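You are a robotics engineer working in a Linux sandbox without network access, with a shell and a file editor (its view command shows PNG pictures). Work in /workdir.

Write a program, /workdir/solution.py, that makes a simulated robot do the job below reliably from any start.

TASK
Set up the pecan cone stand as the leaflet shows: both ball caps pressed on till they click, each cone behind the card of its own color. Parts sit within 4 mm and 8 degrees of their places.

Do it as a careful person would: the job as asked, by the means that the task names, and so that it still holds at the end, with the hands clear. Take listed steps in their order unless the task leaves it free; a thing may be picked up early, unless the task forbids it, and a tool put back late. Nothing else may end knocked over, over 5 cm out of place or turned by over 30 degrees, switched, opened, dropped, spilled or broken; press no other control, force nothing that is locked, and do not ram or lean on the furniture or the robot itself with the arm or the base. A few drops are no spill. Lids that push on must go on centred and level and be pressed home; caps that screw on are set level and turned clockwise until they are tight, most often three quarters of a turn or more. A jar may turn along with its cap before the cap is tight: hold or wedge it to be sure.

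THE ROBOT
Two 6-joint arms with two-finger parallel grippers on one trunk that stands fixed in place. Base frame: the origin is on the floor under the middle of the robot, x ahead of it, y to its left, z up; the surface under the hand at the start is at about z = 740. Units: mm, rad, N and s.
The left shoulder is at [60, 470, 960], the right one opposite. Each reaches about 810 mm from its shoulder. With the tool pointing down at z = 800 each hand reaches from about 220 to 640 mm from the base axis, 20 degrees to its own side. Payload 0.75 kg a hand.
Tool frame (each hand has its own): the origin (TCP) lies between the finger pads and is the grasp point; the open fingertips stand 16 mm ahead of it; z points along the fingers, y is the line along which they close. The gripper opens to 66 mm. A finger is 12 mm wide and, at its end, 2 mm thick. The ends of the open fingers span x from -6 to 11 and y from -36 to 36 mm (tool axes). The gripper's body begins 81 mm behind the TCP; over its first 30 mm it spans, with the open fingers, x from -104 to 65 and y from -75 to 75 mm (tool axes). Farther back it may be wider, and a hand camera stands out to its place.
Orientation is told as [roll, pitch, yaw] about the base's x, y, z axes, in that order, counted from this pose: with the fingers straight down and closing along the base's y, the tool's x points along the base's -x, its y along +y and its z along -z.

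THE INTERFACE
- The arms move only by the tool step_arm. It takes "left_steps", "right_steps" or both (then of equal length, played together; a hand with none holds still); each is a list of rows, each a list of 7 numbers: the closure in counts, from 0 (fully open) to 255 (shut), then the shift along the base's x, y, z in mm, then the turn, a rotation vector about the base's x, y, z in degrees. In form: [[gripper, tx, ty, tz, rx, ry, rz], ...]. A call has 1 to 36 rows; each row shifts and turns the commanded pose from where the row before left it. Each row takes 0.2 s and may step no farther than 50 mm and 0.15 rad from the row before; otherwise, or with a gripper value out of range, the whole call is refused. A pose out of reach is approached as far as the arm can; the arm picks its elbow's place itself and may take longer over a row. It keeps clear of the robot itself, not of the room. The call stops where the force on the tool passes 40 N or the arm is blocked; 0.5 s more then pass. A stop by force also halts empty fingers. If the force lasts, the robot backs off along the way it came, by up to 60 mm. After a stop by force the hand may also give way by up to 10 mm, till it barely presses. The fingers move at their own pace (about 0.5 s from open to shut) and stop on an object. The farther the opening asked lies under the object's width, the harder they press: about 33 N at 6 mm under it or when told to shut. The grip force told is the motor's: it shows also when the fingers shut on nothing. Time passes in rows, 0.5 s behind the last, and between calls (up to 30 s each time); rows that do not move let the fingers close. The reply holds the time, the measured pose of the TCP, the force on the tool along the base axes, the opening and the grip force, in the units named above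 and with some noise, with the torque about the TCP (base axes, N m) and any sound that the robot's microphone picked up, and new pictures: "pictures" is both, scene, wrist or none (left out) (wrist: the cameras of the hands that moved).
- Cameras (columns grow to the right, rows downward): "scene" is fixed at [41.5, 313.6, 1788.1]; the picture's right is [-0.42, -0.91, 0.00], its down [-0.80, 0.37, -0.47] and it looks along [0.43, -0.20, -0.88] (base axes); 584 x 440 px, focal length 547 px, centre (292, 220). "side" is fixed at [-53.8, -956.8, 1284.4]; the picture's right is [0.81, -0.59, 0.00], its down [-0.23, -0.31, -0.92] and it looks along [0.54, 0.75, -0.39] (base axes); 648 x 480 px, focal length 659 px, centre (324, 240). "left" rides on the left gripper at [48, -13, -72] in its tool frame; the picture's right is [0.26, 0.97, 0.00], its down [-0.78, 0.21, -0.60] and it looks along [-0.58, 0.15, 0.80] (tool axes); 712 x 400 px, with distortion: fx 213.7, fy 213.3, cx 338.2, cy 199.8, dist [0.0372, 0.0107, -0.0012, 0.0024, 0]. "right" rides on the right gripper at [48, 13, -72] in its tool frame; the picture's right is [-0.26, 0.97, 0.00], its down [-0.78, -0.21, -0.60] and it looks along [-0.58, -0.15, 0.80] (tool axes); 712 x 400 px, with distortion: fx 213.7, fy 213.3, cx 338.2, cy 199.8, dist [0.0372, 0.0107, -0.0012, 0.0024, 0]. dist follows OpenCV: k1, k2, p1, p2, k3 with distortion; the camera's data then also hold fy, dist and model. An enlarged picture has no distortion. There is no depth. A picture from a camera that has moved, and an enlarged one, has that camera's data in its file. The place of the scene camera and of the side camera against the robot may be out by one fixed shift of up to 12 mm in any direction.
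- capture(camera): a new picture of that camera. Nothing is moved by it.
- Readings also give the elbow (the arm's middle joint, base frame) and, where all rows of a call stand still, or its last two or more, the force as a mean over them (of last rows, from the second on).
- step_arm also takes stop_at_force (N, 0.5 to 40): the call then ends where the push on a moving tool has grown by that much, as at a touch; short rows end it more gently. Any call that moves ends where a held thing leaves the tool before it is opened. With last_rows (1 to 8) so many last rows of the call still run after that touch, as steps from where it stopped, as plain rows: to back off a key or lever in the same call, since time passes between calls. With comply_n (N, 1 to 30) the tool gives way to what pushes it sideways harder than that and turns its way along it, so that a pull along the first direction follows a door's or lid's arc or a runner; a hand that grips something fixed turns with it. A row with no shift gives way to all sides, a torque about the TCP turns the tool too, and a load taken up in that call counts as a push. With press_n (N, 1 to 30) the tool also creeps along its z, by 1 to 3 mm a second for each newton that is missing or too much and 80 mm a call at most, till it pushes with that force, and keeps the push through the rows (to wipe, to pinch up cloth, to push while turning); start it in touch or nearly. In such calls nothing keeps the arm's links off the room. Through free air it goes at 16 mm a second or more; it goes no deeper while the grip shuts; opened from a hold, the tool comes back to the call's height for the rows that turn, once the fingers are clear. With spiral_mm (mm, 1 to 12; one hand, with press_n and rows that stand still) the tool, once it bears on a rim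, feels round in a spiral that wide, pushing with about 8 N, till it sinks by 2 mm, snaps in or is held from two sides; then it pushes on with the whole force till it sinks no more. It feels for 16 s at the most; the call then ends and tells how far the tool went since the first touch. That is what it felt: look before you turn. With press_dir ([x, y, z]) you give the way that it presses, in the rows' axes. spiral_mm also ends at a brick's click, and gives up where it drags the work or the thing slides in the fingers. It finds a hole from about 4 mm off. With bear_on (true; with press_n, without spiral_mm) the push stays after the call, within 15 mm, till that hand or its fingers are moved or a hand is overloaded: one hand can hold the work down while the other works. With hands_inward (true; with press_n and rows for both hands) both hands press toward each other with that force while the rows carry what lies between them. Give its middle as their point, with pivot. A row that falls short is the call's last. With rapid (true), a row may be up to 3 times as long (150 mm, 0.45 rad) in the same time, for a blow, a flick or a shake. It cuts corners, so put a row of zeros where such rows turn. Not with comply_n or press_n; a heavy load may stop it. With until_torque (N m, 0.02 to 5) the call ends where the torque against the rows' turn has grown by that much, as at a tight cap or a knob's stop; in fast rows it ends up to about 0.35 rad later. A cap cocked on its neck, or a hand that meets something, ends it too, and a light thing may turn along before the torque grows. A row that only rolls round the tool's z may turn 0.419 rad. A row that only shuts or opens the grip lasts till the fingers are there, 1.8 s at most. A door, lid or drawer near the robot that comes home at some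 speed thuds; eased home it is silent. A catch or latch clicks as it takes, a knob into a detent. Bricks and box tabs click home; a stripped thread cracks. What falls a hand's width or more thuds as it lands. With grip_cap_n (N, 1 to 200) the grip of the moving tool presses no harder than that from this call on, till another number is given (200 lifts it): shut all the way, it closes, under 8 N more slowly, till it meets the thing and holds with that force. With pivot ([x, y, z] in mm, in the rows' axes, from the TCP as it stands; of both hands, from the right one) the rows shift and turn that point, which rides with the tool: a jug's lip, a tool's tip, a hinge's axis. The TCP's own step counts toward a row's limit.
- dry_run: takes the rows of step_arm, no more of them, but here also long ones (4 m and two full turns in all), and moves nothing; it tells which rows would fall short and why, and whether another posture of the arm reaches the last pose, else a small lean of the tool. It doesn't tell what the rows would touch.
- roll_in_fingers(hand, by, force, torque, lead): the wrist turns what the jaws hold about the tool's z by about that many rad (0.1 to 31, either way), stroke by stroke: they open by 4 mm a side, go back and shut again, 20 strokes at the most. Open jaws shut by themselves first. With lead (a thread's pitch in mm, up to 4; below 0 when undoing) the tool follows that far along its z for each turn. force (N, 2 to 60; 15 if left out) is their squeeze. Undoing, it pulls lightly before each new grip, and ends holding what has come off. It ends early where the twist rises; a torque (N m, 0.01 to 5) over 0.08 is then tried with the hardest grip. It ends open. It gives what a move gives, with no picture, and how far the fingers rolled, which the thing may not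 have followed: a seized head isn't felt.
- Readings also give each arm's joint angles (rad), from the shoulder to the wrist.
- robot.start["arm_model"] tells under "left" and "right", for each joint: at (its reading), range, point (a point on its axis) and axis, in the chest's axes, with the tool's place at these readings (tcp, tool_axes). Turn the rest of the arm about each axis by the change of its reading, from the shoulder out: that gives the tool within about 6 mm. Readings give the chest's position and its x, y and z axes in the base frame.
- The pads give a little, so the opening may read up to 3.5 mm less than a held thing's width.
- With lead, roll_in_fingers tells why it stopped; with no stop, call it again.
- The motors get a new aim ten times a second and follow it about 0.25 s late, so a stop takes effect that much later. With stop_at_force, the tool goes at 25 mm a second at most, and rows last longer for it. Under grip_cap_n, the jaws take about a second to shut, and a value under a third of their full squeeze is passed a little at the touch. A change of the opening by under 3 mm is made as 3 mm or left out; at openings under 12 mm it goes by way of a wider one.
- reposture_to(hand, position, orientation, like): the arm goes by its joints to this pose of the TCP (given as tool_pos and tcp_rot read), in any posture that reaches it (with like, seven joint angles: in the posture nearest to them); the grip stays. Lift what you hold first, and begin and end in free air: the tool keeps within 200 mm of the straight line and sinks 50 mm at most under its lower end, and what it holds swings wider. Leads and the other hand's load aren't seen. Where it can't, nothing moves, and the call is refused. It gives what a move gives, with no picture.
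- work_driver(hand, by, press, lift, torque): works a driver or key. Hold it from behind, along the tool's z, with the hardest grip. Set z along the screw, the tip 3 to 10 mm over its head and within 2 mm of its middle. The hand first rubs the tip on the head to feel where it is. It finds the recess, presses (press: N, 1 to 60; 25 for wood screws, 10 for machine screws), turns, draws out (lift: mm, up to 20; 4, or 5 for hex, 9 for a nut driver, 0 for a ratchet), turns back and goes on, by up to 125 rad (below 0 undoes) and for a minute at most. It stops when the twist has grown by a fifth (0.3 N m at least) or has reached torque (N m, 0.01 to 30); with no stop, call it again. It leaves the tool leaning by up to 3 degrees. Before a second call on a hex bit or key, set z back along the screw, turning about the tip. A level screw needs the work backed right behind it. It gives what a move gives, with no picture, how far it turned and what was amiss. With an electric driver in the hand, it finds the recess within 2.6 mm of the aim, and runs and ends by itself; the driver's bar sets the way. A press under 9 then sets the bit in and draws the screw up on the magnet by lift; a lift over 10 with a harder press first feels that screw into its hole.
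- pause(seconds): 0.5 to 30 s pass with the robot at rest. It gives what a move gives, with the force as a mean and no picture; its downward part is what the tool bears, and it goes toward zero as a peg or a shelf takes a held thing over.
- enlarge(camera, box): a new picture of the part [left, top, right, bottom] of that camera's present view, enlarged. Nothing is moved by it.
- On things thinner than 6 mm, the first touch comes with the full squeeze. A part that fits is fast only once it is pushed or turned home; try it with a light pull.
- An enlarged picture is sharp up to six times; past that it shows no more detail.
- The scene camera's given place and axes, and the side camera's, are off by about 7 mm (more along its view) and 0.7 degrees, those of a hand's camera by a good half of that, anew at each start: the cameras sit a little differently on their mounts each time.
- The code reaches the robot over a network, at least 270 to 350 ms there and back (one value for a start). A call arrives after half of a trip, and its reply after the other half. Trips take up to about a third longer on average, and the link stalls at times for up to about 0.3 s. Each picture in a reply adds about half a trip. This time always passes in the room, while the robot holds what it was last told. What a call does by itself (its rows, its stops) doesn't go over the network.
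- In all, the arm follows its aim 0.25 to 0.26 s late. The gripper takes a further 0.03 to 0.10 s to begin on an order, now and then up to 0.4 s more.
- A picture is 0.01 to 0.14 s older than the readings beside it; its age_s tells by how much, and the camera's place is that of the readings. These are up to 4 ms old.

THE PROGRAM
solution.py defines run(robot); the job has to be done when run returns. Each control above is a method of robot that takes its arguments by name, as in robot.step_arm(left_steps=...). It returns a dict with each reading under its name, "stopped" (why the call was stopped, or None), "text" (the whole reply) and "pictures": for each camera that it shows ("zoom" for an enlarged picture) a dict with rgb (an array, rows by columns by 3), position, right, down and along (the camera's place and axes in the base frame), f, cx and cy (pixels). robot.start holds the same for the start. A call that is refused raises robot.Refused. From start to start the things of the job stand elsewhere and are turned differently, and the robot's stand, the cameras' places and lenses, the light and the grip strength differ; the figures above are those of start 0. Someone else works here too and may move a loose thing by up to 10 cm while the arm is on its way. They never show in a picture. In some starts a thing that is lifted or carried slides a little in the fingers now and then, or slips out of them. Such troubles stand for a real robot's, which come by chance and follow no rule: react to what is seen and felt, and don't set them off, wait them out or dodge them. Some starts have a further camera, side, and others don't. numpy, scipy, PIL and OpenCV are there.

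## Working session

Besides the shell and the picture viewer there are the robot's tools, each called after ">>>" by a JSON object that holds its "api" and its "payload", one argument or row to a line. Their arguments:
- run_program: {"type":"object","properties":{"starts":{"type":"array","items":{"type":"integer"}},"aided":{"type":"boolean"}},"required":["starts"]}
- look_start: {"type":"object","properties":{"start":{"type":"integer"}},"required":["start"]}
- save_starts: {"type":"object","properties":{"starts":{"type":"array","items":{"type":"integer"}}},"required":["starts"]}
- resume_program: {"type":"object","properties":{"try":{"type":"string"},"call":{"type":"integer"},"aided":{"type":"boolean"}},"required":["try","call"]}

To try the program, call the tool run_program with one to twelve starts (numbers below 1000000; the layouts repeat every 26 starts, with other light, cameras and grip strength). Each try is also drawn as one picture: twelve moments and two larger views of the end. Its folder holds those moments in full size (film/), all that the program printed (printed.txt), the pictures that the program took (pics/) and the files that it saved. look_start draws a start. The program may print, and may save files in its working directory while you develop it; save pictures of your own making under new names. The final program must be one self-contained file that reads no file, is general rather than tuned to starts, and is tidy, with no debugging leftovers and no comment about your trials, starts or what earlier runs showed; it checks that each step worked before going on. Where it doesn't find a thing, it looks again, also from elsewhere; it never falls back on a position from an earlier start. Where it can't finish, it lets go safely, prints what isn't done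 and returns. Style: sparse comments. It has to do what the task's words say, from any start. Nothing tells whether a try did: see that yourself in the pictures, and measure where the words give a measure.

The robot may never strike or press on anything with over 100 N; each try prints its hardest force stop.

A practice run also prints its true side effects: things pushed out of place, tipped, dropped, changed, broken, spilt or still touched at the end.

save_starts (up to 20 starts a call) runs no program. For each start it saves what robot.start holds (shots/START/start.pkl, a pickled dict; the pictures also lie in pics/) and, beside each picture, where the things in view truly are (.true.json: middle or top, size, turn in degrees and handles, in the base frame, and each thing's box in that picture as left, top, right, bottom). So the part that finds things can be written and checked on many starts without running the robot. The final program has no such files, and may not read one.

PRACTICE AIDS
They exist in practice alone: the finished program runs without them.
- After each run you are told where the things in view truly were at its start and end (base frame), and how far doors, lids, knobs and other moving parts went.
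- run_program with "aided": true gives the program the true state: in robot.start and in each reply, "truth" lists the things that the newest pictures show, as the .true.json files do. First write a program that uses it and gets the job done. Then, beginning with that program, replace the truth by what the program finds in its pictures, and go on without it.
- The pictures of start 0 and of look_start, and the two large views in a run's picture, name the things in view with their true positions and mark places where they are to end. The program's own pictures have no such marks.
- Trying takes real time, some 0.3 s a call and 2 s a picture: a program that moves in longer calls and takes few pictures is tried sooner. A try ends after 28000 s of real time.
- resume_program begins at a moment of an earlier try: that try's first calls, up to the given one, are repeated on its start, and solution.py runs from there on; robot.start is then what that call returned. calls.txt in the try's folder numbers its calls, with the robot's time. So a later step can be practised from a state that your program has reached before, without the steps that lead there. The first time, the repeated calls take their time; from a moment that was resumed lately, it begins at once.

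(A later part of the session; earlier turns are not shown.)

>>> {"api": "run_program", "payload": {
  "starts": [154,155,157,158,159,160,161,162,164,166,168,171],
  "aided": true
}}

```text
start 154: the program ran to its end; ended at 3034 s after 1274 calls; force stops 0; side effects: none; picture: runs/039_start154/film.png
truly, at the start (base frame, mm): stand base middle [497.0, 51.0, 748.0], turned -88.0 degrees; end board middle [428.0, -138.0, 812.0], turned -89.0 degrees; cone shelf middle [239.0, 12.0, 745.0], turned -91.0 degrees; sign post middle [471.0, -238.0, 788.0], turned -89.0 degrees; end board middle [428.0, -188.0, 812.0], turned -89.0 degrees; cone shelf middle [356.0, 37.0, 745.0], turned -90.0 degrees; sign post middle [387.0, -239.0, 788.0], turned -89.0 degrees; sign board middle [607.0, -223.0, 762.0], turned -79.0 degrees; red pecan cone middle [355.0, 255.0, 753.0], turned -90.0 degrees; red pecan cone middle [515.0, 331.0, 753.0], turned -90.0 degrees; red flavor card middle [434.0, -302.0, 766.0], turned -89.0 degrees; green pecan cone middle [355.0, 331.0, 753.0], turned -90.0 degrees; green pecan cone middle [515.0, 407.0, 753.0], turned -90.0 degrees; green flavor card middle [482.0, -302.0, 766.0], turned -89.0 degrees; blue pecan cone middle [355.0, 407.0, 753.0], turned -90.0 degrees; blue pecan cone middle [515.0, 255.0, 753.0], turned -90.0 degrees
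truly, at the end (base frame, mm): stand base middle [356.0, 47.0, 748.0], turned -19.0 degrees; end board middle [467.0, 23.0, 812.0], turned -19.0 degrees; cone shelf middle [349.0, 25.0, 833.0], turned -19.0 degrees; sign post middle [471.0, -238.0, 788.0], turned -89.0 degrees; end board middle [254.0, 96.0, 812.0], turned -19.0 degrees; cone shelf middle [386.0, 512.0, 745.0], turned -179.0 degrees; sign post middle [387.0, -239.0, 788.0], turned -89.0 degrees; sign board middle [607.0, -223.0, 762.0], turned -79.0 degrees; red pecan cone middle [355.0, 255.0, 753.0], turned -90.0 degrees; red pecan cone middle [515.0, 331.0, 753.0], turned -90.0 degrees; red flavor card middle [434.0, -302.0, 766.0], turned -89.0 degrees; green pecan cone middle [355.0, 331.0, 753.0], turned -90.0 degrees; green pecan cone middle [515.0, 407.0, 753.0], turned -90.0 degrees; green flavor card middle [482.0, -302.0, 766.0], turned -89.0 degrees; blue pecan cone middle [355.0, 407.0, 753.0], turned -90.0 degrees; blue pecan cone middle [515.0, 255.0, 753.0], turned -90.0 degrees
the cap slipped out (test); looking again
the cap doesn't go in; looking again
the cap sits awkwardly in the fingers; looking again
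the cap sits awkwardly in the fingers; looking again
the cap doesn't go in; looking again
the cap isn't to be seen where it should be; looking again
the cap doesn't go in; looking again
the cap doesn't go in; looking again
the cap doesn't go in; looking again
the cap doesn't go in; looking again
giving up: the cap doesn't go in
not done: back shelf, right ball cap, blue back cone, green back cone, red back cone, left sign post, right sign post, sign, blue front cone, green front cone, red front cone, blue card, green card, red card

start 155: the program ran to its end; ended at 2772 s after 1121 calls; force stops 0; side effects: none; picture: runs/039_start155/film.png
truly, at the start (base frame, mm): stand base middle [555.0, 61.0, 748.0], turned -95.0 degrees; end board middle [580.0, -211.0, 812.0], turned -121.0 degrees; cone shelf middle [318.0, 2.0, 745.0], turned -89.0 degrees; sign post middle [564.0, -319.0, 788.0], turned -121.0 degrees; end board middle [554.0, -254.0, 812.0], turned -121.0 degrees; cone shelf middle [398.0, 70.0, 745.0], turned -91.0 degrees; sign post middle [492.0, -275.0, 788.0], turned -121.0 degrees; sign board middle [694.0, -106.0, 762.0], turned -179.0 degrees; red pecan cone middle [405.0, 255.0, 753.0], turned -90.0 degrees; red pecan cone middle [565.0, 331.0, 753.0], turned -90.0 degrees; red flavor card middle [499.0, -354.0, 766.0], turned -121.0 degrees; green pecan cone middle [405.0, 331.0, 753.0], turned -90.0 degrees; green pecan cone middle [565.0, 407.0, 753.0], turned -90.0 degrees; green flavor card middle [540.0, -379.0, 766.0], turned -121.0 degrees; blue pecan cone middle [405.0, 407.0, 753.0], turned -90.0 degrees; blue pecan cone middle [565.0, 255.0, 753.0], turned -90.0 degrees
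truly, at the end (base frame, mm): stand base middle [408.0, 18.0, 748.0], turned -25.0 degrees; end board middle [312.0, 77.0, 812.0], turned -24.0 degrees; cone shelf middle [400.0, -1.0, 833.0], turned -24.0 degrees; sign post middle [563.0, -320.0, 789.0], turned -121.0 degrees; end board middle [516.0, -16.0, 812.0], turned -25.0 degrees; cone shelf middle [283.0, 301.0, 745.0], turned 90.0 degrees; sign post middle [491.0, -276.0, 789.0], turned -121.0 degrees; sign board middle [694.0, -106.0, 762.0], turned -179.0 degrees; red pecan cone middle [405.0, 255.0, 753.0], turned -90.0 degrees; red pecan cone middle [565.0, 331.0, 753.0], turned -90.0 degrees; red flavor card middle [498.0, -355.0, 766.0], turned -121.0 degrees; green pecan cone middle [405.0, 331.0, 753.0], turned -90.0 degrees; green pecan cone middle [565.0, 407.0, 753.0], turned -90.0 degrees; green flavor card middle [539.0, -380.0, 766.0], turned -121.0 degrees; blue pecan cone middle [405.0, 407.0, 753.0], turned -90.0 degrees; blue pecan cone middle [565.0, 255.0, 753.0], turned -90.0 degrees
the cap slipped out (test); looking again
the cap doesn't go in; looking again
the cap sits awkwardly in the fingers; looking again
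the cap doesn't go in; looking again
the cap sits awkwardly in the fingers; looking again
the cap doesn't go in; looking again
the cap doesn't go in; looking again
the cap doesn't go in; looking again
the cap sits awkwardly in the fingers; looking again
giving up: the cap sits awkwardly in the fingers
not done: back shelf, right ball cap, blue back cone, green back cone, red back cone, left sign post, right sign post, sign, blue front cone, green front cone, red front cone, blue card, green card, red card

start 157: the program ran to its end; ended at 982 s after 439 calls; force stops 0; side effects: none; picture: runs/039_start157/film.png
truly, at the start (base frame, mm): stand base middle [558.0, 71.0, 748.0], turned -90.0 degrees; end board middle [506.0, -129.0, 812.0], turned -90.0 degrees; cone shelf middle [290.0, 131.0, 745.0], turned -91.0 degrees; sign post middle [548.0, -229.0, 788.0], turned -90.0 degrees; end board middle [506.0, -179.0, 812.0], turned -90.0 degrees; cone shelf middle [400.0, 61.0, 745.0], turned -88.0 degrees; sign post middle [464.0, -230.0, 788.0], turned -90.0 degrees; sign board middle [754.0, -259.0, 762.0], turned -35.0 degrees; red pecan cone middle [405.0, 255.0, 753.0], turned -90.0 degrees; red pecan cone middle [565.0, 331.0, 753.0], turned -90.0 degrees; red flavor card middle [510.0, -293.0, 766.0], turned -90.0 degrees; green pecan cone middle [405.0, 331.0, 753.0], turned -90.0 degrees; green pecan cone middle [565.0, 407.0, 753.0], turned -90.0 degrees; green flavor card middle [558.0, -293.0, 766.0], turned -90.0 degrees; blue pecan cone middle [405.0, 407.0, 753.0], turned -90.0 degrees; blue pecan cone middle [565.0, 255.0, 753.0], turned -90.0 degrees
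truly, at the end (base frame, mm): stand base middle [397.0, 53.0, 748.0], turned -22.0 degrees; end board middle [506.0, 25.0, 812.0], turned -22.0 degrees; cone shelf middle [275.0, 354.0, 745.0], turned -89.0 degrees; sign post middle [548.0, -229.0, 788.0], turned -90.0 degrees; end board middle [298.0, 108.0, 812.0], turned -22.0 degrees; cone shelf middle [388.0, 33.0, 833.0], turned -22.0 degrees; sign post middle [464.0, -229.0, 788.0], turned -90.0 degrees; sign board middle [754.0, -259.0, 762.0], turned -35.0 degrees; red pecan cone middle [405.0, 255.0, 753.0], turned -90.0 degrees; red pecan cone middle [565.0, 331.0, 753.0], turned -90.0 degrees; red flavor card middle [510.0, -293.0, 766.0], turned -90.0 degrees; green pecan cone middle [405.0, 331.0, 753.0], turned -90.0 degrees; green pecan cone middle [565.0, 407.0, 753.0], turned -90.0 degrees; green flavor card middle [558.0, -293.0, 766.0], turned -90.0 degrees; blue pecan cone middle [405.0, 407.0, 753.0], turned -90.0 degrees; blue pecan cone middle [565.0, 255.0, 753.0], turned -90.0 degrees
the cap slipped out (test); looking again
the cap isn't to be found; looking again
not done: back shelf, blue back cone, green back cone, red back cone, left sign post, right sign post, sign, blue front cone, green front cone, red front cone, blue card, green card, red card

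start 158: the program ran to its end; ended at 1305 s after 573 calls; force stops 1, the hardest at 40 N; side effects: none; picture: runs/039_start158/film.png
truly, at the start (base frame, mm): stand base middle [540.0, 7.0, 748.0], turned -91.0 degrees; end board middle [462.0, -173.0, 812.0], turned -88.0 degrees; cone shelf middle [301.0, 77.0, 745.0], turned -82.0 degrees; sign post middle [507.0, -271.0, 788.0], turned -88.0 degrees; end board middle [463.0, -223.0, 812.0], turned -88.0 degrees; cone shelf middle [402.0, 55.0, 745.0], turned -88.0 degrees; sign post middle [423.0, -274.0, 788.0], turned -88.0 degrees; sign board middle [735.0, -232.0, 762.0], turned -14.0 degrees; red pecan cone middle [405.0, 255.0, 753.0], turned -90.0 degrees; red pecan cone middle [565.0, 331.0, 753.0], turned -90.0 degrees; red flavor card middle [471.0, -337.0, 766.0], turned -88.0 degrees; green pecan cone middle [405.0, 331.0, 753.0], turned -90.0 degrees; green pecan cone middle [565.0, 407.0, 753.0], turned -90.0 degrees; green flavor card middle [519.0, -335.0, 766.0], turned -88.0 degrees; blue pecan cone middle [405.0, 407.0, 753.0], turned -90.0 degrees; blue pecan cone middle [565.0, 255.0, 753.0], turned -90.0 degrees
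truly, at the end (base frame, mm): stand base middle [423.0, 20.0, 748.0], turned -32.0 degrees; end board middle [335.0, 90.0, 812.0], turned -32.0 degrees; cone shelf middle [276.0, 289.0, 745.0], turned 91.0 degrees; sign post middle [507.0, -271.0, 789.0], turned -88.0 degrees; end board middle [526.0, -27.0, 812.0], turned -32.0 degrees; cone shelf middle [412.0, 0.0, 833.0], turned -31.0 degrees; sign post middle [423.0, -274.0, 789.0], turned -88.0 degrees; sign board middle [735.0, -232.0, 762.0], turned -14.0 degrees; red pecan cone middle [405.0, 255.0, 753.0], turned -90.0 degrees; red pecan cone middle [565.0, 331.0, 753.0], turned -90.0 degrees; red flavor card middle [471.0, -337.0, 766.0], turned -88.0 degrees; green pecan cone middle [405.0, 331.0, 753.0], turned -90.0 degrees; green pecan cone middle [565.0, 407.0, 753.0], turned -90.0 degrees; green flavor card middle [519.0, -335.0, 766.0], turned -88.0 degrees; blue pecan cone middle [405.0, 407.0, 753.0], turned -90.0 degrees; blue pecan cone middle [565.0, 255.0, 753.0], turned -90.0 degrees
the left arm was stopped; looking again
the cap slipped out (test); looking again
the cap isn't to be found; looking again
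the cap isn't to be seen at its place; looking again
no part can be got to the place of the right ball cap; looking again
no part can be got to the place of the right ball cap; looking again
no part can be got to the place of the right ball cap; looking again
no part can be got to the place of the right ball cap; looking again
no part can be got to the place of the right ball cap; looking again
no part can be got to the place of the right ball cap; looking again
giving up: no part can be got to the place of the right ball cap
not done: back shelf, right ball cap, blue back cone, green back cone, red back cone, left sign post, right sign post, sign, blue front cone, green front cone, red front cone, blue card, green card, red card

start 159: the program ran to its end; ended at 1026 s after 420 calls; force stops 0; side effects: none; picture: runs/039_start159/film.png
truly, at the start (base frame, mm): stand base middle [582.0, -6.0, 748.0], turned -179.0 degrees; end board middle [470.0, -158.0, 812.0], turned -95.0 degrees; cone shelf middle [309.0, 26.0, 745.0], turned -85.0 degrees; sign post middle [502.0, -262.0, 788.0], turned -95.0 degrees; end board middle [465.0, -208.0, 812.0], turned -95.0 degrees; cone shelf middle [397.0, 28.0, 745.0], turned -88.0 degrees; sign post middle [419.0, -254.0, 788.0], turned -95.0 degrees; sign board middle [698.0, -206.0, 762.0], turned -168.0 degrees; red pecan cone middle [405.0, 255.0, 753.0], turned -90.0 degrees; red pecan cone middle [565.0, 331.0, 753.0], turned -90.0 degrees; red flavor card middle [459.0, -322.0, 766.0], turned -95.0 degrees; green pecan cone middle [405.0, 331.0, 753.0], turned -90.0 degrees; green pecan cone middle [565.0, 407.0, 753.0], turned -90.0 degrees; green flavor card middle [506.0, -327.0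, 766.0], turned -95.0 degrees; blue pecan cone middle [405.0, 407.0, 753.0], turned -90.0 degrees; blue pecan cone middle [565.0, 255.0, 753.0], turned -90.0 degrees
truly, at the end (base frame, mm): stand base middle [405.0, 28.0, 748.0], turned -18.0 degrees; end board middle [515.0, 6.0, 812.0], turned -18.0 degrees; cone shelf middle [279.0, 284.0, 745.0], turned -90.0 degrees; sign post middle [314.0, 110.0, 908.0], turned -112.0 degrees; end board middle [303.0, 76.0, 812.0], turned -18.0 degrees; cone shelf middle [420.0, 75.0, 861.0], turned -18.0 degrees; sign post middle [331.0, -221.0, 749.0], turned -39.0 degrees; sign board middle [698.0, -206.0, 762.0], turned -168.0 degrees; red pecan cone middle [405.0, 255.0, 753.0], turned -90.0 degrees; red pecan cone middle [565.0, 331.0, 753.0], turned -90.0 degrees; red flavor card middle [458.0, -322.0, 766.0], turned -95.0 degrees; green pecan cone middle [405.0, 331.0, 753.0], turned -90.0 degrees; green pecan cone middle [565.0, 407.0, 753.0], turned -90.0 degrees; green flavor card middle [506.0, -326.0, 766.0], turned -95.0 degrees; blue pecan cone middle [405.0, 407.0, 753.0], turned -90.0 degrees; blue pecan cone middle [565.0, 255.0, 753.0], turned -90.0 degrees
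the shelf slipped out of the left hand; looking again
the post slipped out (test); looking again
no part can be got to the place of the right sign post; looking again
no part can be got to the place of the right sign post; looking again
no part can be got to the place of the right sign post; looking again
no part can be got to the place of the right sign post; looking again
no part can be got to the place of the right sign post; looking again
no part can be got to the place of the right sign post; looking again
no part can be got to the place of the right sign post; looking again
no part can be got to the place of the right sign post; looking again
no part can be got to the place of the right sign post; looking again
giving up: no part can be got to the place of the right sign post
not done: front shelf, left ball cap, right ball cap, blue back cone, green back cone, red back cone, right sign post, sign, blue front cone, green front cone, red front cone, blue card, green card, red card

start 160: the program ran to its end; ended at 903 s after 393 calls; force stops 0; side effects: none; picture: runs/039_start160/film.png
truly, at the start (base frame, mm): stand base middle [618.0, 105.0, 748.0], turned 82.0 degrees; end board middle [525.0, -98.0, 812.0], turned -90.0 degrees; cone shelf middle [357.0, 64.0, 745.0], turned -91.0 degrees; sign post middle [567.0, -198.0, 788.0], turned -90.0 degrees; end board middle [525.0, -148.0, 812.0], turned -90.0 degrees; cone shelf middle [447.0, 73.0, 745.0], turned -92.0 degrees; sign post middle [483.0, -198.0, 788.0], turned -90.0 degrees; sign board middle [741.0, -195.0, 762.0], turned 68.0 degrees; red pecan cone middle [455.0, 305.0, 753.0], turned -90.0 degrees; red pecan cone middle [615.0, 381.0, 753.0], turned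 -90.0 degrees; red flavor card middle [529.0, -262.0, 766.0], turned -90.0 degrees; green pecan cone middle [455.0, 381.0, 753.0], turned -90.0 degrees; green pecan cone middle [615.0, 457.0, 753.0], turned -90.0 degrees; green flavor card middle [577.0, -262.0, 766.0], turned -90.0 degrees; blue pecan cone middle [455.0, 457.0, 753.0], turned -90.0 degrees; blue pecan cone middle [615.0, 305.0, 753.0], turned -90.0 degrees
truly, at the end (base frame, mm): stand base middle [423.0, 60.0, 748.0], turned -8.0 degrees; end board middle [536.0, 59.0, 812.0], turned -8.0 degrees; cone shelf middle [327.0, 328.0, 745.0], turned 89.0 degrees; sign post middle [542.0, 95.0, 908.0], turned -7.0 degrees; end board middle [314.0, 89.0, 812.0], turned -8.0 degrees; cone shelf middle [431.0, 109.0, 861.0], turned -8.0 degrees; sign post middle [319.0, 125.0, 908.0], turned -113.0 degrees; sign board middle [741.0, -195.0, 762.0], turned 68.0 degrees; red pecan cone middle [455.0, 305.0, 753.0], turned -90.0 degrees; red pecan cone middle [615.0, 381.0, 753.0], turned -90.0 degrees; red flavor card middle [530.0, -262.0, 766.0], turned -90.0 degrees; green pecan cone middle [455.0, 381.0, 753.0], turned -90.0 degrees; green pecan cone middle [615.0, 457.0, 753.0], turned -90.0 degrees; green flavor card middle [578.0, -262.0, 766.0], turned -90.0 degrees; blue pecan cone middle [455.0, 457.0, 753.0], turned -90.0 degrees; blue pecan cone middle [615.0, 305.0, 753.0], turned -90.0 degrees
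the board slipped out of the right hand; looking again
the post slipped out (test); looking again
not done: front shelf, left ball cap, right ball cap, blue back cone, green back cone, red back cone, sign, blue front cone, green front cone, red front cone, blue card, green card, red card

start 161: the program ran to its end; ended at 811 s after 356 calls; force stops 0; side effects: none; picture: runs/039_start161/film.png
truly, at the start (base frame, mm): stand base middle [545.0, 52.0, 748.0], turned 82.0 degrees; end board middle [504.0, -163.0, 812.0], turned -100.0 degrees; cone shelf middle [304.0, 50.0, 745.0], turned -93.0 degrees; sign post middle [529.0, -268.0, 788.0], turned -100.0 degrees; end board middle [496.0, -212.0, 812.0], turned -100.0 degrees; cone shelf middle [393.0, 65.0, 745.0], turned -88.0 degrees; sign post middle [446.0, -255.0, 788.0], turned -100.0 degrees; sign board middle [667.0, -295.0, 762.0], turned -83.0 degrees; red pecan cone middle [405.0, 255.0, 753.0], turned -90.0 degrees; red pecan cone middle [565.0, 331.0, 753.0], turned -90.0 degrees; red flavor card middle [481.0, -325.0, 766.0], turned -100.0 degrees; green pecan cone middle [405.0, 331.0, 753.0], turned -90.0 degrees; green pecan cone middle [565.0, 407.0, 753.0], turned -90.0 degrees; green flavor card middle [528.0, -333.0, 766.0], turned -100.0 degrees; blue pecan cone middle [405.0, 407.0, 753.0], turned -90.0 degrees; blue pecan cone middle [565.0, 255.0, 753.0], turned -90.0 degrees
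truly, at the end (base frame, mm): stand base middle [379.0, -7.0, 748.0], turned -7.0 degrees; end board middle [492.0, -7.0, 812.0], turned -7.0 degrees; cone shelf middle [278.0, 283.0, 745.0], turned 90.0 degrees; sign post middle [496.0, 29.0, 908.0], turned -157.0 degrees; end board middle [269.0, 21.0, 812.0], turned -7.0 degrees; cone shelf middle [385.0, 43.0, 861.0], turned -7.0 degrees; sign post middle [274.0, 57.0, 909.0], turned -82.0 degrees; sign board middle [667.0, -295.0, 762.0], turned -83.0 degrees; red pecan cone middle [405.0, 255.0, 753.0], turned -90.0 degrees; red pecan cone middle [565.0, 331.0, 753.0], turned -90.0 degrees; red flavor card middle [481.0, -325.0, 766.0], turned -100.0 degrees; green pecan cone middle [405.0, 331.0, 753.0], turned -90.0 degrees; green pecan cone middle [565.0, 407.0, 753.0], turned -90.0 degrees; green flavor card middle [528.0, -333.0, 766.0], turned -100.0 degrees; blue pecan cone middle [405.0, 407.0, 753.0], turned -90.0 degrees; blue pecan cone middle [565.0, 255.0, 753.0], turned -90.0 degrees
the post slipped out (test); looking again
not done: front shelf, left ball cap, right ball cap, blue back cone, green back cone, red back cone, sign, blue front cone, green front cone, red front cone, blue card, green card, red card

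start 162: the program ran to its end; ended at 861 s after 372 calls; force stops 0; side effects: none; picture: runs/039_start162/film.png
truly, at the start (base frame, mm): stand base middle [572.0, 95.0, 748.0], turned -92.0 degrees; end board middle [476.0, -117.0, 812.0], turned -90.0 degrees; cone shelf middle [298.0, 84.0, 745.0], turned -88.0 degrees; sign post middle [517.0, -217.0, 788.0], turned -90.0 degrees; end board middle [476.0, -167.0, 812.0], turned -90.0 degrees; cone shelf middle [403.0, 88.0, 745.0], turned -100.0 degrees; sign post middle [433.0, -216.0, 788.0], turned -90.0 degrees; sign board middle [596.0, -265.0, 762.0], turned 88.0 degrees; red pecan cone middle [405.0, 305.0, 753.0], turned -90.0 degrees; red pecan cone middle [565.0, 381.0, 753.0], turned -90.0 degrees; red flavor card middle [479.0, -281.0, 766.0], turned -90.0 degrees; green pecan cone middle [405.0, 381.0, 753.0], turned -90.0 degrees; green pecan cone middle [565.0, 457.0, 753.0], turned -90.0 degrees; green flavor card middle [527.0, -281.0, 766.0], turned -90.0 degrees; blue pecan cone middle [405.0, 457.0, 753.0], turned -90.0 degrees; blue pecan cone middle [565.0, 305.0, 753.0], turned -90.0 degrees
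truly, at the end (base frame, mm): stand base middle [395.0, 53.0, 748.0], turned -12.0 degrees; end board middle [507.0, 44.0, 812.0], turned -12.0 degrees; cone shelf middle [279.0, 350.0, 745.0], turned -91.0 degrees; sign post middle [515.0, 79.0, 909.0], turned -147.0 degrees; end board middle [289.0, 89.0, 812.0], turned -12.0 degrees; cone shelf middle [406.0, 102.0, 861.0], turned -12.0 degrees; sign post middle [296.0, 124.0, 909.0], turned -116.0 degrees; sign board middle [596.0, -265.0, 762.0], turned 88.0 degrees; red pecan cone middle [405.0, 305.0, 753.0], turned -90.0 degrees; red pecan cone middle [565.0, 381.0, 753.0], turned -90.0 degrees; red flavor card middle [479.0, -281.0, 766.0], turned -90.0 degrees; green pecan cone middle [405.0, 381.0, 753.0], turned -90.0 degrees; green pecan cone middle [565.0, 457.0, 753.0], turned -90.0 degrees; green flavor card middle [527.0, -281.0, 766.0], turned -90.0 degrees; blue pecan cone middle [405.0, 457.0, 753.0], turned -90.0 degrees; blue pecan cone middle [565.0, 305.0, 753.0], turned -90.0 degrees
the post slipped out (test); looking again
not done: front shelf, left ball cap, right ball cap, blue back cone, green back cone, red back cone, sign, blue front cone, green front cone, red front cone, blue card, green card, red card

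start 164: the program ran to its end; ended at 1134 s after 423 calls; force stops 0; side effects: cs sign on the floor; picture: runs/039_start164/film.png
truly, at the start (base frame, mm): stand base middle [546.0, 67.0, 748.0], turned -86.0 degrees; end board middle [484.0, -196.0, 812.0], turned -89.0 degrees; cone shelf middle [301.0, 37.0, 745.0], turned -92.0 degrees; sign post middle [528.0, -295.0, 788.0], turned -89.0 degrees; end board middle [485.0, -246.0, 812.0], turned -89.0 degrees; cone shelf middle [399.0, -2.0, 745.0], turned -86.0 degrees; sign post middle [444.0, -297.0, 788.0], turned -89.0 degrees; sign board middle [625.0, -231.0, 762.0], turned -107.0 degrees; red pecan cone middle [405.0, 255.0, 753.0], turned -90.0 degrees; red pecan cone middle [565.0, 331.0, 753.0], turned -90.0 degrees; red flavor card middle [492.0, -360.0, 766.0], turned -89.0 degrees; green pecan cone middle [405.0, 331.0, 753.0], turned -90.0 degrees; green pecan cone middle [565.0, 407.0, 753.0], turned -90.0 degrees; green flavor card middle [540.0, -359.0, 766.0], turned -89.0 degrees; blue pecan cone middle [405.0, 407.0, 753.0], turned -90.0 degrees; blue pecan cone middle [565.0, 255.0, 753.0], turned -90.0 degrees
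truly, at the end (base frame, mm): stand base middle [394.0, -9.0, 748.0], turned -27.0 degrees; end board middle [500.0, -47.0, 812.0], turned -27.0 degrees; cone shelf middle [281.0, 280.0, 745.0], turned 90.0 degrees; sign post middle [516.0, -15.0, 909.0], turned -133.0 degrees; end board middle [300.0, 54.0, 812.0], turned -27.0 degrees; cone shelf middle [417.0, 36.0, 861.0], turned -27.0 degrees; sign post middle [316.0, 86.0, 909.0], turned -116.0 degrees; sign board middle [269.0, -83.0, 8.0], turned 67.0 degrees; red pecan cone middle [405.0, 255.0, 753.0], turned -90.0 degrees; red pecan cone middle [565.0, 331.0, 753.0], turned -90.0 degrees; red flavor card middle [491.0, -360.0, 766.0], turned -89.0 degrees; green pecan cone middle [405.0, 331.0, 753.0], turned -90.0 degrees; green pecan cone middle [565.0, 407.0, 753.0], turned -90.0 degrees; green flavor card middle [539.0, -359.0, 766.0], turned -89.0 degrees; blue pecan cone middle [405.0, 407.0, 753.0], turned -90.0 degrees; blue pecan cone middle [565.0, 255.0, 753.0], turned -90.0 degrees
the sign slipped out (test); looking again
the sign isn't where it was; looking again
the sign isn't where it was; looking again
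no part can be got to the place of the sign; looking again
no part can be got to the place of the sign; looking again
no part can be got to the place of the sign; looking again
no part can be got to the place of the sign; looking again
no part can be got to the place of the sign; looking again
no part can be got to the place of the sign; looking again
giving up: no part can be got to the place of the sign
not done: front shelf, left ball cap, right ball cap, blue back cone, green back cone, red back cone, sign, blue front cone, green front cone, red front cone, blue card, green card, red card

start 166: the program ran to its end; ended at 1390 s after 510 calls; force stops 0; side effects: none; picture: runs/039_start166/film.png
truly, at the start (base frame, mm): stand base middle [569.0, 64.0, 748.0], turned -95.0 degrees; end board middle [475.0, -148.0, 812.0], turned -90.0 degrees; cone shelf middle [313.0, 33.0, 745.0], turned -90.0 degrees; sign post middle [517.0, -248.0, 788.0], turned -90.0 degrees; end board middle [475.0, -198.0, 812.0], turned -90.0 degrees; cone shelf middle [420.0, 36.0, 745.0], turned -88.0 degrees; sign post middle [433.0, -248.0, 788.0], turned -90.0 degrees; sign board middle [675.0, -232.0, 762.0], turned -43.0 degrees; red pecan cone middle [405.0, 255.0, 753.0], turned -90.0 degrees; red pecan cone middle [565.0, 331.0, 753.0], turned -90.0 degrees; red flavor card middle [479.0, -312.0, 766.0], turned -90.0 degrees; green pecan cone middle [405.0, 331.0, 753.0], turned -90.0 degrees; green pecan cone middle [565.0, 407.0, 753.0], turned -90.0 degrees; green flavor card middle [527.0, -312.0, 766.0], turned -90.0 degrees; blue pecan cone middle [405.0, 407.0, 753.0], turned -90.0 degrees; blue pecan cone middle [565.0, 255.0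, 753.0], turned -90.0 degrees
truly, at the end (base frame, mm): stand base middle [389.0, 17.0, 748.0], turned -16.0 degrees; end board middle [496.0, 1.0, 812.0], turned -16.0 degrees; cone shelf middle [384.0, 506.0, 745.0], turned -180.0 degrees; sign post middle [503.0, 37.0, 909.0], turned -136.0 degrees; end board middle [281.0, 63.0, 812.0], turned -16.0 degrees; cone shelf middle [396.0, 67.0, 861.0], turned -16.0 degrees; sign post middle [288.0, 98.0, 909.0], turned -106.0 degrees; sign board middle [316.0, 31.0, 829.0], turned -20.0 degrees; red pecan cone middle [405.0, 255.0, 753.0], turned -90.0 degrees; red pecan cone middle [565.0, 331.0, 753.0], turned -90.0 degrees; red flavor card middle [478.0, -312.0, 766.0], turned -90.0 degrees; green pecan cone middle [405.0, 331.0, 753.0], turned -90.0 degrees; green pecan cone middle [565.0, 407.0, 753.0], turned -90.0 degrees; green flavor card middle [527.0, -312.0, 766.0], turned -90.0 degrees; blue pecan cone middle [405.0, 407.0, 753.0], turned -90.0 degrees; blue pecan cone middle [565.0, 255.0, 753.0], turned -90.0 degrees
the sign slipped out (test); looking again
the sign isn't to be seen where it should be; looking again
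the sign isn't to be seen where it should be; looking again
the sign isn't to be seen where it should be; looking again
the sign isn't where it was; looking again
no part can be got to the place of the sign; looking again
no part can be got to the place of the sign; looking again
no part can be got to the place of the sign; looking again
no part can be got to the place of the sign; looking again
giving up: no part can be got to the place of the sign
not done: front shelf, left ball cap, right ball cap, blue back cone, green back cone, red back cone, sign, blue front cone, green front cone, red front cone, blue card, green card, red card

start 168: the program ran to its end; ended at 1065 s after 415 calls; force stops 0; side effects: none; picture: runs/039_start168/film.png
truly, at the start (base frame, mm): stand base middle [530.0, 69.0, 748.0], turned -93.0 degrees; end board middle [425.0, -132.0, 812.0], turned -86.0 degrees; cone shelf middle [245.0, -21.0, 745.0], turned -89.0 degrees; sign post middle [475.0, -229.0, 788.0], turned -86.0 degrees; end board middle [429.0, -182.0, 812.0], turned -86.0 degrees; cone shelf middle [345.0, 66.0, 745.0], turned -97.0 degrees; sign post middle [391.0, -235.0, 788.0], turned -86.0 degrees; sign board middle [663.0, -242.0, 762.0], turned 100.0 degrees; red pecan cone middle [355.0, 255.0, 753.0], turned -90.0 degrees; red pecan cone middle [515.0, 331.0, 753.0], turned -90.0 degrees; red flavor card middle [442.0, -295.0, 766.0], turned -86.0 degrees; green pecan cone middle [355.0, 331.0, 753.0], turned -90.0 degrees; green pecan cone middle [515.0, 407.0, 753.0], turned -90.0 degrees; green flavor card middle [489.0, -292.0, 766.0], turned -86.0 degrees; blue pecan cone middle [355.0, 407.0, 753.0], turned -90.0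 degrees; blue pecan cone middle [515.0, 255.0, 753.0], turned -90.0 degrees
truly, at the end (base frame, mm): stand base middle [355.0, 56.0, 748.0], turned -22.0 degrees; end board middle [464.0, 26.0, 812.0], turned -22.0 degrees; cone shelf middle [374.0, 102.0, 861.0], turned -22.0 degrees; sign post middle [478.0, 59.0, 908.0], turned -142.0 degrees; end board middle [256.0, 112.0, 812.0], turned -23.0 degrees; cone shelf middle [363.0, 509.0, 745.0], turned -179.0 degrees; sign post middle [271.0, 145.0, 909.0], turned -112.0 degrees; sign board middle [375.0, 101.0, 959.0], turned -22.0 degrees; red pecan cone middle [355.0, 255.0, 753.0], turned -90.0 degrees; red pecan cone middle [515.0, 331.0, 753.0], turned -90.0 degrees; red flavor card middle [441.0, -296.0, 766.0], turned -86.0 degrees; green pecan cone middle [355.0, 331.0, 753.0], turned -90.0 degrees; green pecan cone middle [515.0, 407.0, 753.0], turned -90.0 degrees; green flavor card middle [489.0, -292.0, 766.0], turned -86.0 degrees; blue pecan cone middle [355.0, 407.0, 753.0], turned -90.0 degrees; blue pecan cone middle [515.0, 255.0, 753.0], turned -90.0 degrees
the sign slipped out (test); looking again
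not done: front shelf, left ball cap, right ball cap, blue back cone, green back cone, red back cone, blue front cone, green front cone, red front cone, blue card, green card, red card

start 171: the program ran to its end; ended at 1137 s after 468 calls; force stops 0; side effects: none; picture: runs/039_start171/film.png
truly, at the start (base frame, mm): stand base middle [552.0, 61.0, 748.0], turned 93.0 degrees; end board middle [467.0, -171.0, 812.0], turned -93.0 degrees; cone shelf middle [295.0, 24.0, 745.0], turned -85.0 degrees; sign post middle [504.0, -273.0, 788.0], turned -93.0 degrees; end board middle [465.0, -221.0, 812.0], turned -93.0 degrees; cone shelf middle [402.0, 51.0, 745.0], turned -97.0 degrees; sign post middle [421.0, -269.0, 788.0], turned -93.0 degrees; sign board middle [665.0, -214.0, 762.0], turned -42.0 degrees; red pecan cone middle [405.0, 255.0, 753.0], turned -90.0 degrees; red pecan cone middle [565.0, 331.0, 753.0], turned -90.0 degrees; red flavor card middle [463.0, -335.0, 766.0], turned -93.0 degrees; green pecan cone middle [405.0, 331.0, 753.0], turned -90.0 degrees; green pecan cone middle [565.0, 407.0, 753.0], turned -90.0 degrees; green flavor card middle [511.0, -337.0, 766.0], turned -93.0 degrees; blue pecan cone middle [405.0, 407.0, 753.0], turned -90.0 degrees; blue pecan cone middle [565.0, 255.0, 753.0], turned -90.0 degrees
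truly, at the end (base frame, mm): stand base middle [414.0, 42.0, 748.0], turned -22.0 degrees; end board middle [524.0, 13.0, 812.0], turned -22.0 degrees; cone shelf middle [272.0, 332.0, 745.0], turned 90.0 degrees; sign post middle [537.0, 46.0, 908.0], turned -113.0 degrees; end board middle [316.0, 97.0, 812.0], turned -22.0 degrees; cone shelf middle [434.0, 87.0, 861.0], turned -22.0 degrees; sign post middle [329.0, 130.0, 908.0], turned -113.0 degrees; sign board middle [433.0, 87.0, 959.0], turned 158.0 degrees; red pecan cone middle [405.0, 255.0, 753.0], turned -90.0 degrees; red pecan cone middle [565.0, 331.0, 753.0], turned -90.0 degrees; red flavor card middle [465.0, -334.0, 766.0], turned -93.0 degrees; green pecan cone middle [405.0, 331.0, 753.0], turned -90.0 degrees; green pecan cone middle [565.0, 407.0, 753.0], turned -90.0 degrees; green flavor card middle [513.0, -336.0, 766.0], turned -93.0 degrees; blue pecan cone middle [405.0, 407.0, 753.0], turned -90.0 degrees; blue pecan cone middle [565.0, 255.0, 753.0], turned -90.0 degrees
the sign slipped out (test); looking again
not done: front shelf, left ball cap, right ball cap, blue back cone, green back cone, red back cone, blue front cone, green front cone, red front cone, blue card, green card, red card
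```

```bash
cd /workdir; for s in 154 155 158; do echo == $s; grep -n "TEST DROP" runs/039_start$s/dev.txt; done; n=$(grep -n "TEST DROP" runs/039_start154/dev.txt | cut -d: -f1); tail -n +$n runs/039_start154/dev.txt | grep -v descend | cut -c1-200 | head -70
```

```text
== 154
187:[297] TEST DROP cap from [ 308. -181.  775.]
== 155
207:[327] TEST DROP cap from [ 390. -102.  906.]
== 158
342:[335] TEST DROP cap from [502. -76. 871.]
[297] TEST DROP cap from [ 308. -181.  775.]
[298] set_fingers 35.8 -> 35.9
[299] set_fingers 0 -> 0.0
[299] TROUBLE the cap slipped out (test)
[299] recover ...
[301] set_fingers 8.0 -> 8.1
[315] set_fingers 66.0 -> 65.9
[318] look37 right0.77  rb[ 1.1 -0.4 -0.1]0.38 1.4s
[318] review []
[318] recover lost []
[318] CHECKPOINT recover wall 1373s
[318] grasp right cap at [ 283. -292.  740.] lean 0
[319] set_fingers 36 -> 35.9
[322] look38 right0.79 cap 0.82 d[-0.4  0.4  0. ] [ 0.   0.  -0.2] rb[-0.3  0.2 -0.8]0.12 0.3s
[324] review []
[326] move miss [1.5 0.1 0.6] [ 0.2 -0.3 -0. ] z 762.3 F [-0.3, 0.2, 3.6]
[327] set_fingers 0 -> 22.6
[328] move miss [1.9 1.2 1.6] [ 0.3 -0.6  0. ] z 773.3 F [0.1, 0.0, -6.7]
[329] move miss [0.2 0.7 0.7] [0.2 0.  0.1] z 797.6 F [-0.8, -0.7, -7.1]
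[329] put_up right left ball cap
[334] look39 right0.84,scene0.91,side0.90 cap 0.87 d[-0.1 -0.9  0.6] [0.4 0.3 0.2] | base 0.89 d[-0.4  0.5 -0. ] [-0.   0.   0.2] rb[-0.4 -0.2  1.2]0.17 0.9s
[338] look40 right0.78,scene0.90,side0.91 cap 0.91 d[-0.  -0.3 -0.4] [-0.1 -0.1 -0. ] | base 0.85 d[-0.   0.1  0. ] [ 0. -0. -0.] rb[-0.4 -0.3  1.1]0.17 0.9s
[342] move miss [ 0.5 -1.7 -4.5] [-0.4 -0.2 -0. ] z 871.9 F [-0.6, 1.8, 6.2]
[343] move miss [-1.4 -2.6 -1.5] [-0.6  0.   0. ] z 880.9 F [2.5, 7.4, -4.0]
[346] move miss [ 0.8 -0.7 -2.6] [-0.4 -0.  -0. ] z 870.1 F [0.6, 0.6, 4.8]
[347] move miss [ 0.9 -0.3 -3.1] [-0.4  0.1 -0. ] z 862.5 F [2.5, 9.2, 10.5]
[347] holds True left ball cap off [-0.9 -0.1  1.1] tilt 0.4
[348] push (9, 9, 9) at [244.2  56.3 862.5] F [4.4, 10.8, 11.3] w 22.6 
[349] push (13, 13, 13) at [244.4  55.3 860.8] F [5.3, 13.7, 13.5] w 22.6 
[350] push (16, 16, 16) at [244.   53.  854.6] F [0.6, 5.1, 12.4] w 21.8 
[351] push (0, 0) at [244.3  53.1 854.7] F [3.3, 9.5, 6.3] w 21.5 
[354] look41 right0.73,scene0.87,side0.93 cap 0.87 d[-0.2  1.   1.6] [-0.6 -0.2  0.2] | base 0.81 d[ 0.1 -0.1  0. ] [ 0.  -0.   0.2] rb[-0.1 -0.9  1. ]0.34 1.0s
[355] set_fingers 36 -> 35.5
[356] move miss [-0.5 -1.7 -0.9] [-0.3  0.1  0.1] z 890.5 F [1.3, 1.0, -5.2]
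[359] look42 right0.81,scene0.89,side0.90 cap 0.95 d[-0.4  0.6  1.7] [-0.1 -0.  -0.1] rb[-0.2 -0.2  1.2]0.32 0.8s
[360] set_fingers 7 -> 7.0
[363] move miss [ 0.9 -0.8 -1.5] [-0.1  0.1 -0.1] z 877.8 F [2.1, 8.3, 9.5]
[364] push (9, 9, 9) at [244.7  54.1 877.7] F [1.4, 1.6, 9.8] w 7.4 
[365] !! None ['heard: snap']
[365] push (13, 13, 13) at [244.8  53.5 876.6] F [2.8, 8.1, 16.2] w 7.4 SNAP
[366] push (0, 0) at [245.1  53.9 876.8] F [2.5, 8.1, 10.5] w 7.4 SNAP
[367] move miss [-0.2 -1.  -0.7] [-0.2  0.1 -0. ] z 902.5 F [1.5, 2.2, -5.4]
[370] look43 right0.80,scene0.94,side0.91 cap 0.94 d[-0.   0.  -1.3] [ 0. -0. -0.] | base 0.87 d[ 0. -0.  0.] [ 0. -0. -0.] rb[-0.2 -0.2  1.1]0.28 0.7s
[370] CHECKPOINT left ball cap wall 1510s
[370] grasp right cap at [ 260. -282.  740.] lean 10
[371] set_fingers 36 -> 36.3
[374] look44 right0.89 cap 0.88 d[0.5 0.3 0. ] [-0. -0. -0.] rb[-0.2 -0.1  0.2]0.01 0.2s
[376] review []
[379] move miss [ 2.3  1.  -0.5] [-0.  -0.2  0.1] z 762.6 F [0.6, 0.0, 3.3]
[380] move miss [3.1 0.9 1.8] [ 0.5 -0.3  0.3] z 795.3 F [-1.3, -0.7, -6.6]
[384] move miss [2.4 1.8 0. ] [ 0.3 -0.5 -0.1] z 761.7 F [-3.3, -3.9, 4.5]
[385] set_fingers 0 -> 22.6
[386] move miss [ 0.2 -0.1  1.3] [-0.1 -0.1  0. ] z 773.3 F [1.5, 1.8, -7.0]
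[387] move miss [1.1 1.6 1.1] [ 0.2 -0.2  0.1] z 797.1 F [0.5, 0.0, -7.3]
[387] put_up right right ball cap
[393] look45 right0.83,scene0.84,side0.89 cap 0.63 d[0.9 0.5 2.7] [-0.3 -0.1  0.1] | base 0.87 d[0.5 0.  0. ] [-0.  0.  0.] rb[0.3 0.2 1. ]0.22 3.5s
[397] look46 right0.80,scene0.82,side0.91 cap 0.70 d[-0.1 -0.4 -0. ] [ 0.1 -0.1 -0. ] | base 0.85 d[ 0.  -0.3  0. ] [ 0. -0.  0.] rb[ 0.3 -0.1  1. ]0.27 3.7s
[401] move miss [-1.1 -2.1 -5.6] [-0.8  0.4 -0.1] z 870.7 F [3.6, 4.2, 9.3]
[402] move miss [ 0.  -1.4 -0.4] [-0.4 -0.  -0.4] z 877.4 F [1.3, 2.7, -5.4]
[404] move miss [-1.1 -0.2 -5.6] [-0.3  0.3  0.1] z 870.7 F [-2.1, -3.8, 9.9]
[405] move miss [-0.9 -2.9 -2.9] [-0.6  0.  -0.1] z 879.9 F [-0.2, -0.6, -5.6]
[409] move miss [-0.7 -0.8 -5.3] [-0.3  0.1 -0.1] z 870.4 F [1.2, 0.4, 8.5]
[410] move miss [-0.1 -2.5 -2.2] [-0.5  0.1 -0.2] z 879.2 F [0.9, 1.3, -4.2]
[414] look47 right0.85,scene0.79,side0.90 cap 0.77 d[-0.6 -0.8  1.9] [-0.2 -0.  -0. ] | base 0.86 d[-0.  0. -0.] [-0.   0.   0.1] rb[ 0.1 -0.1  0.8]0.27 3.6s
[416] move miss [-0.4 -1.2 -6. ] [-0.7  0.3 -0.2] z 869.1 F [6.1, 6.9, 9.2]
[417] move miss [ 0.4 -1.5 -4. ] [-0.6  0.2 -0.1] z 879.0 F [-0.5, -0.7, -5.1]
[420] move miss [-0.7 -0.5 -5.6] [-0.4  0.  -0.1] z 868.7 F [-6.6, -6.8, 6.7]
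[421] move miss [-0.3 -1.7 -1.2] [ 0.   0.3 -0.2] z 876.3 F [1.4, 0.8, -5.9]
[428] move miss [-1.1 -0.1 -5.2] [-0.3  0.3 -0. ] z 868.3 F [-1.0, -1.6, 6.8]
[429] move miss [-1.5 -1.4 -1.7] [-0.3  0.2 -0.2] z 876.8 F [1.0, 1.1, -5.5]
```

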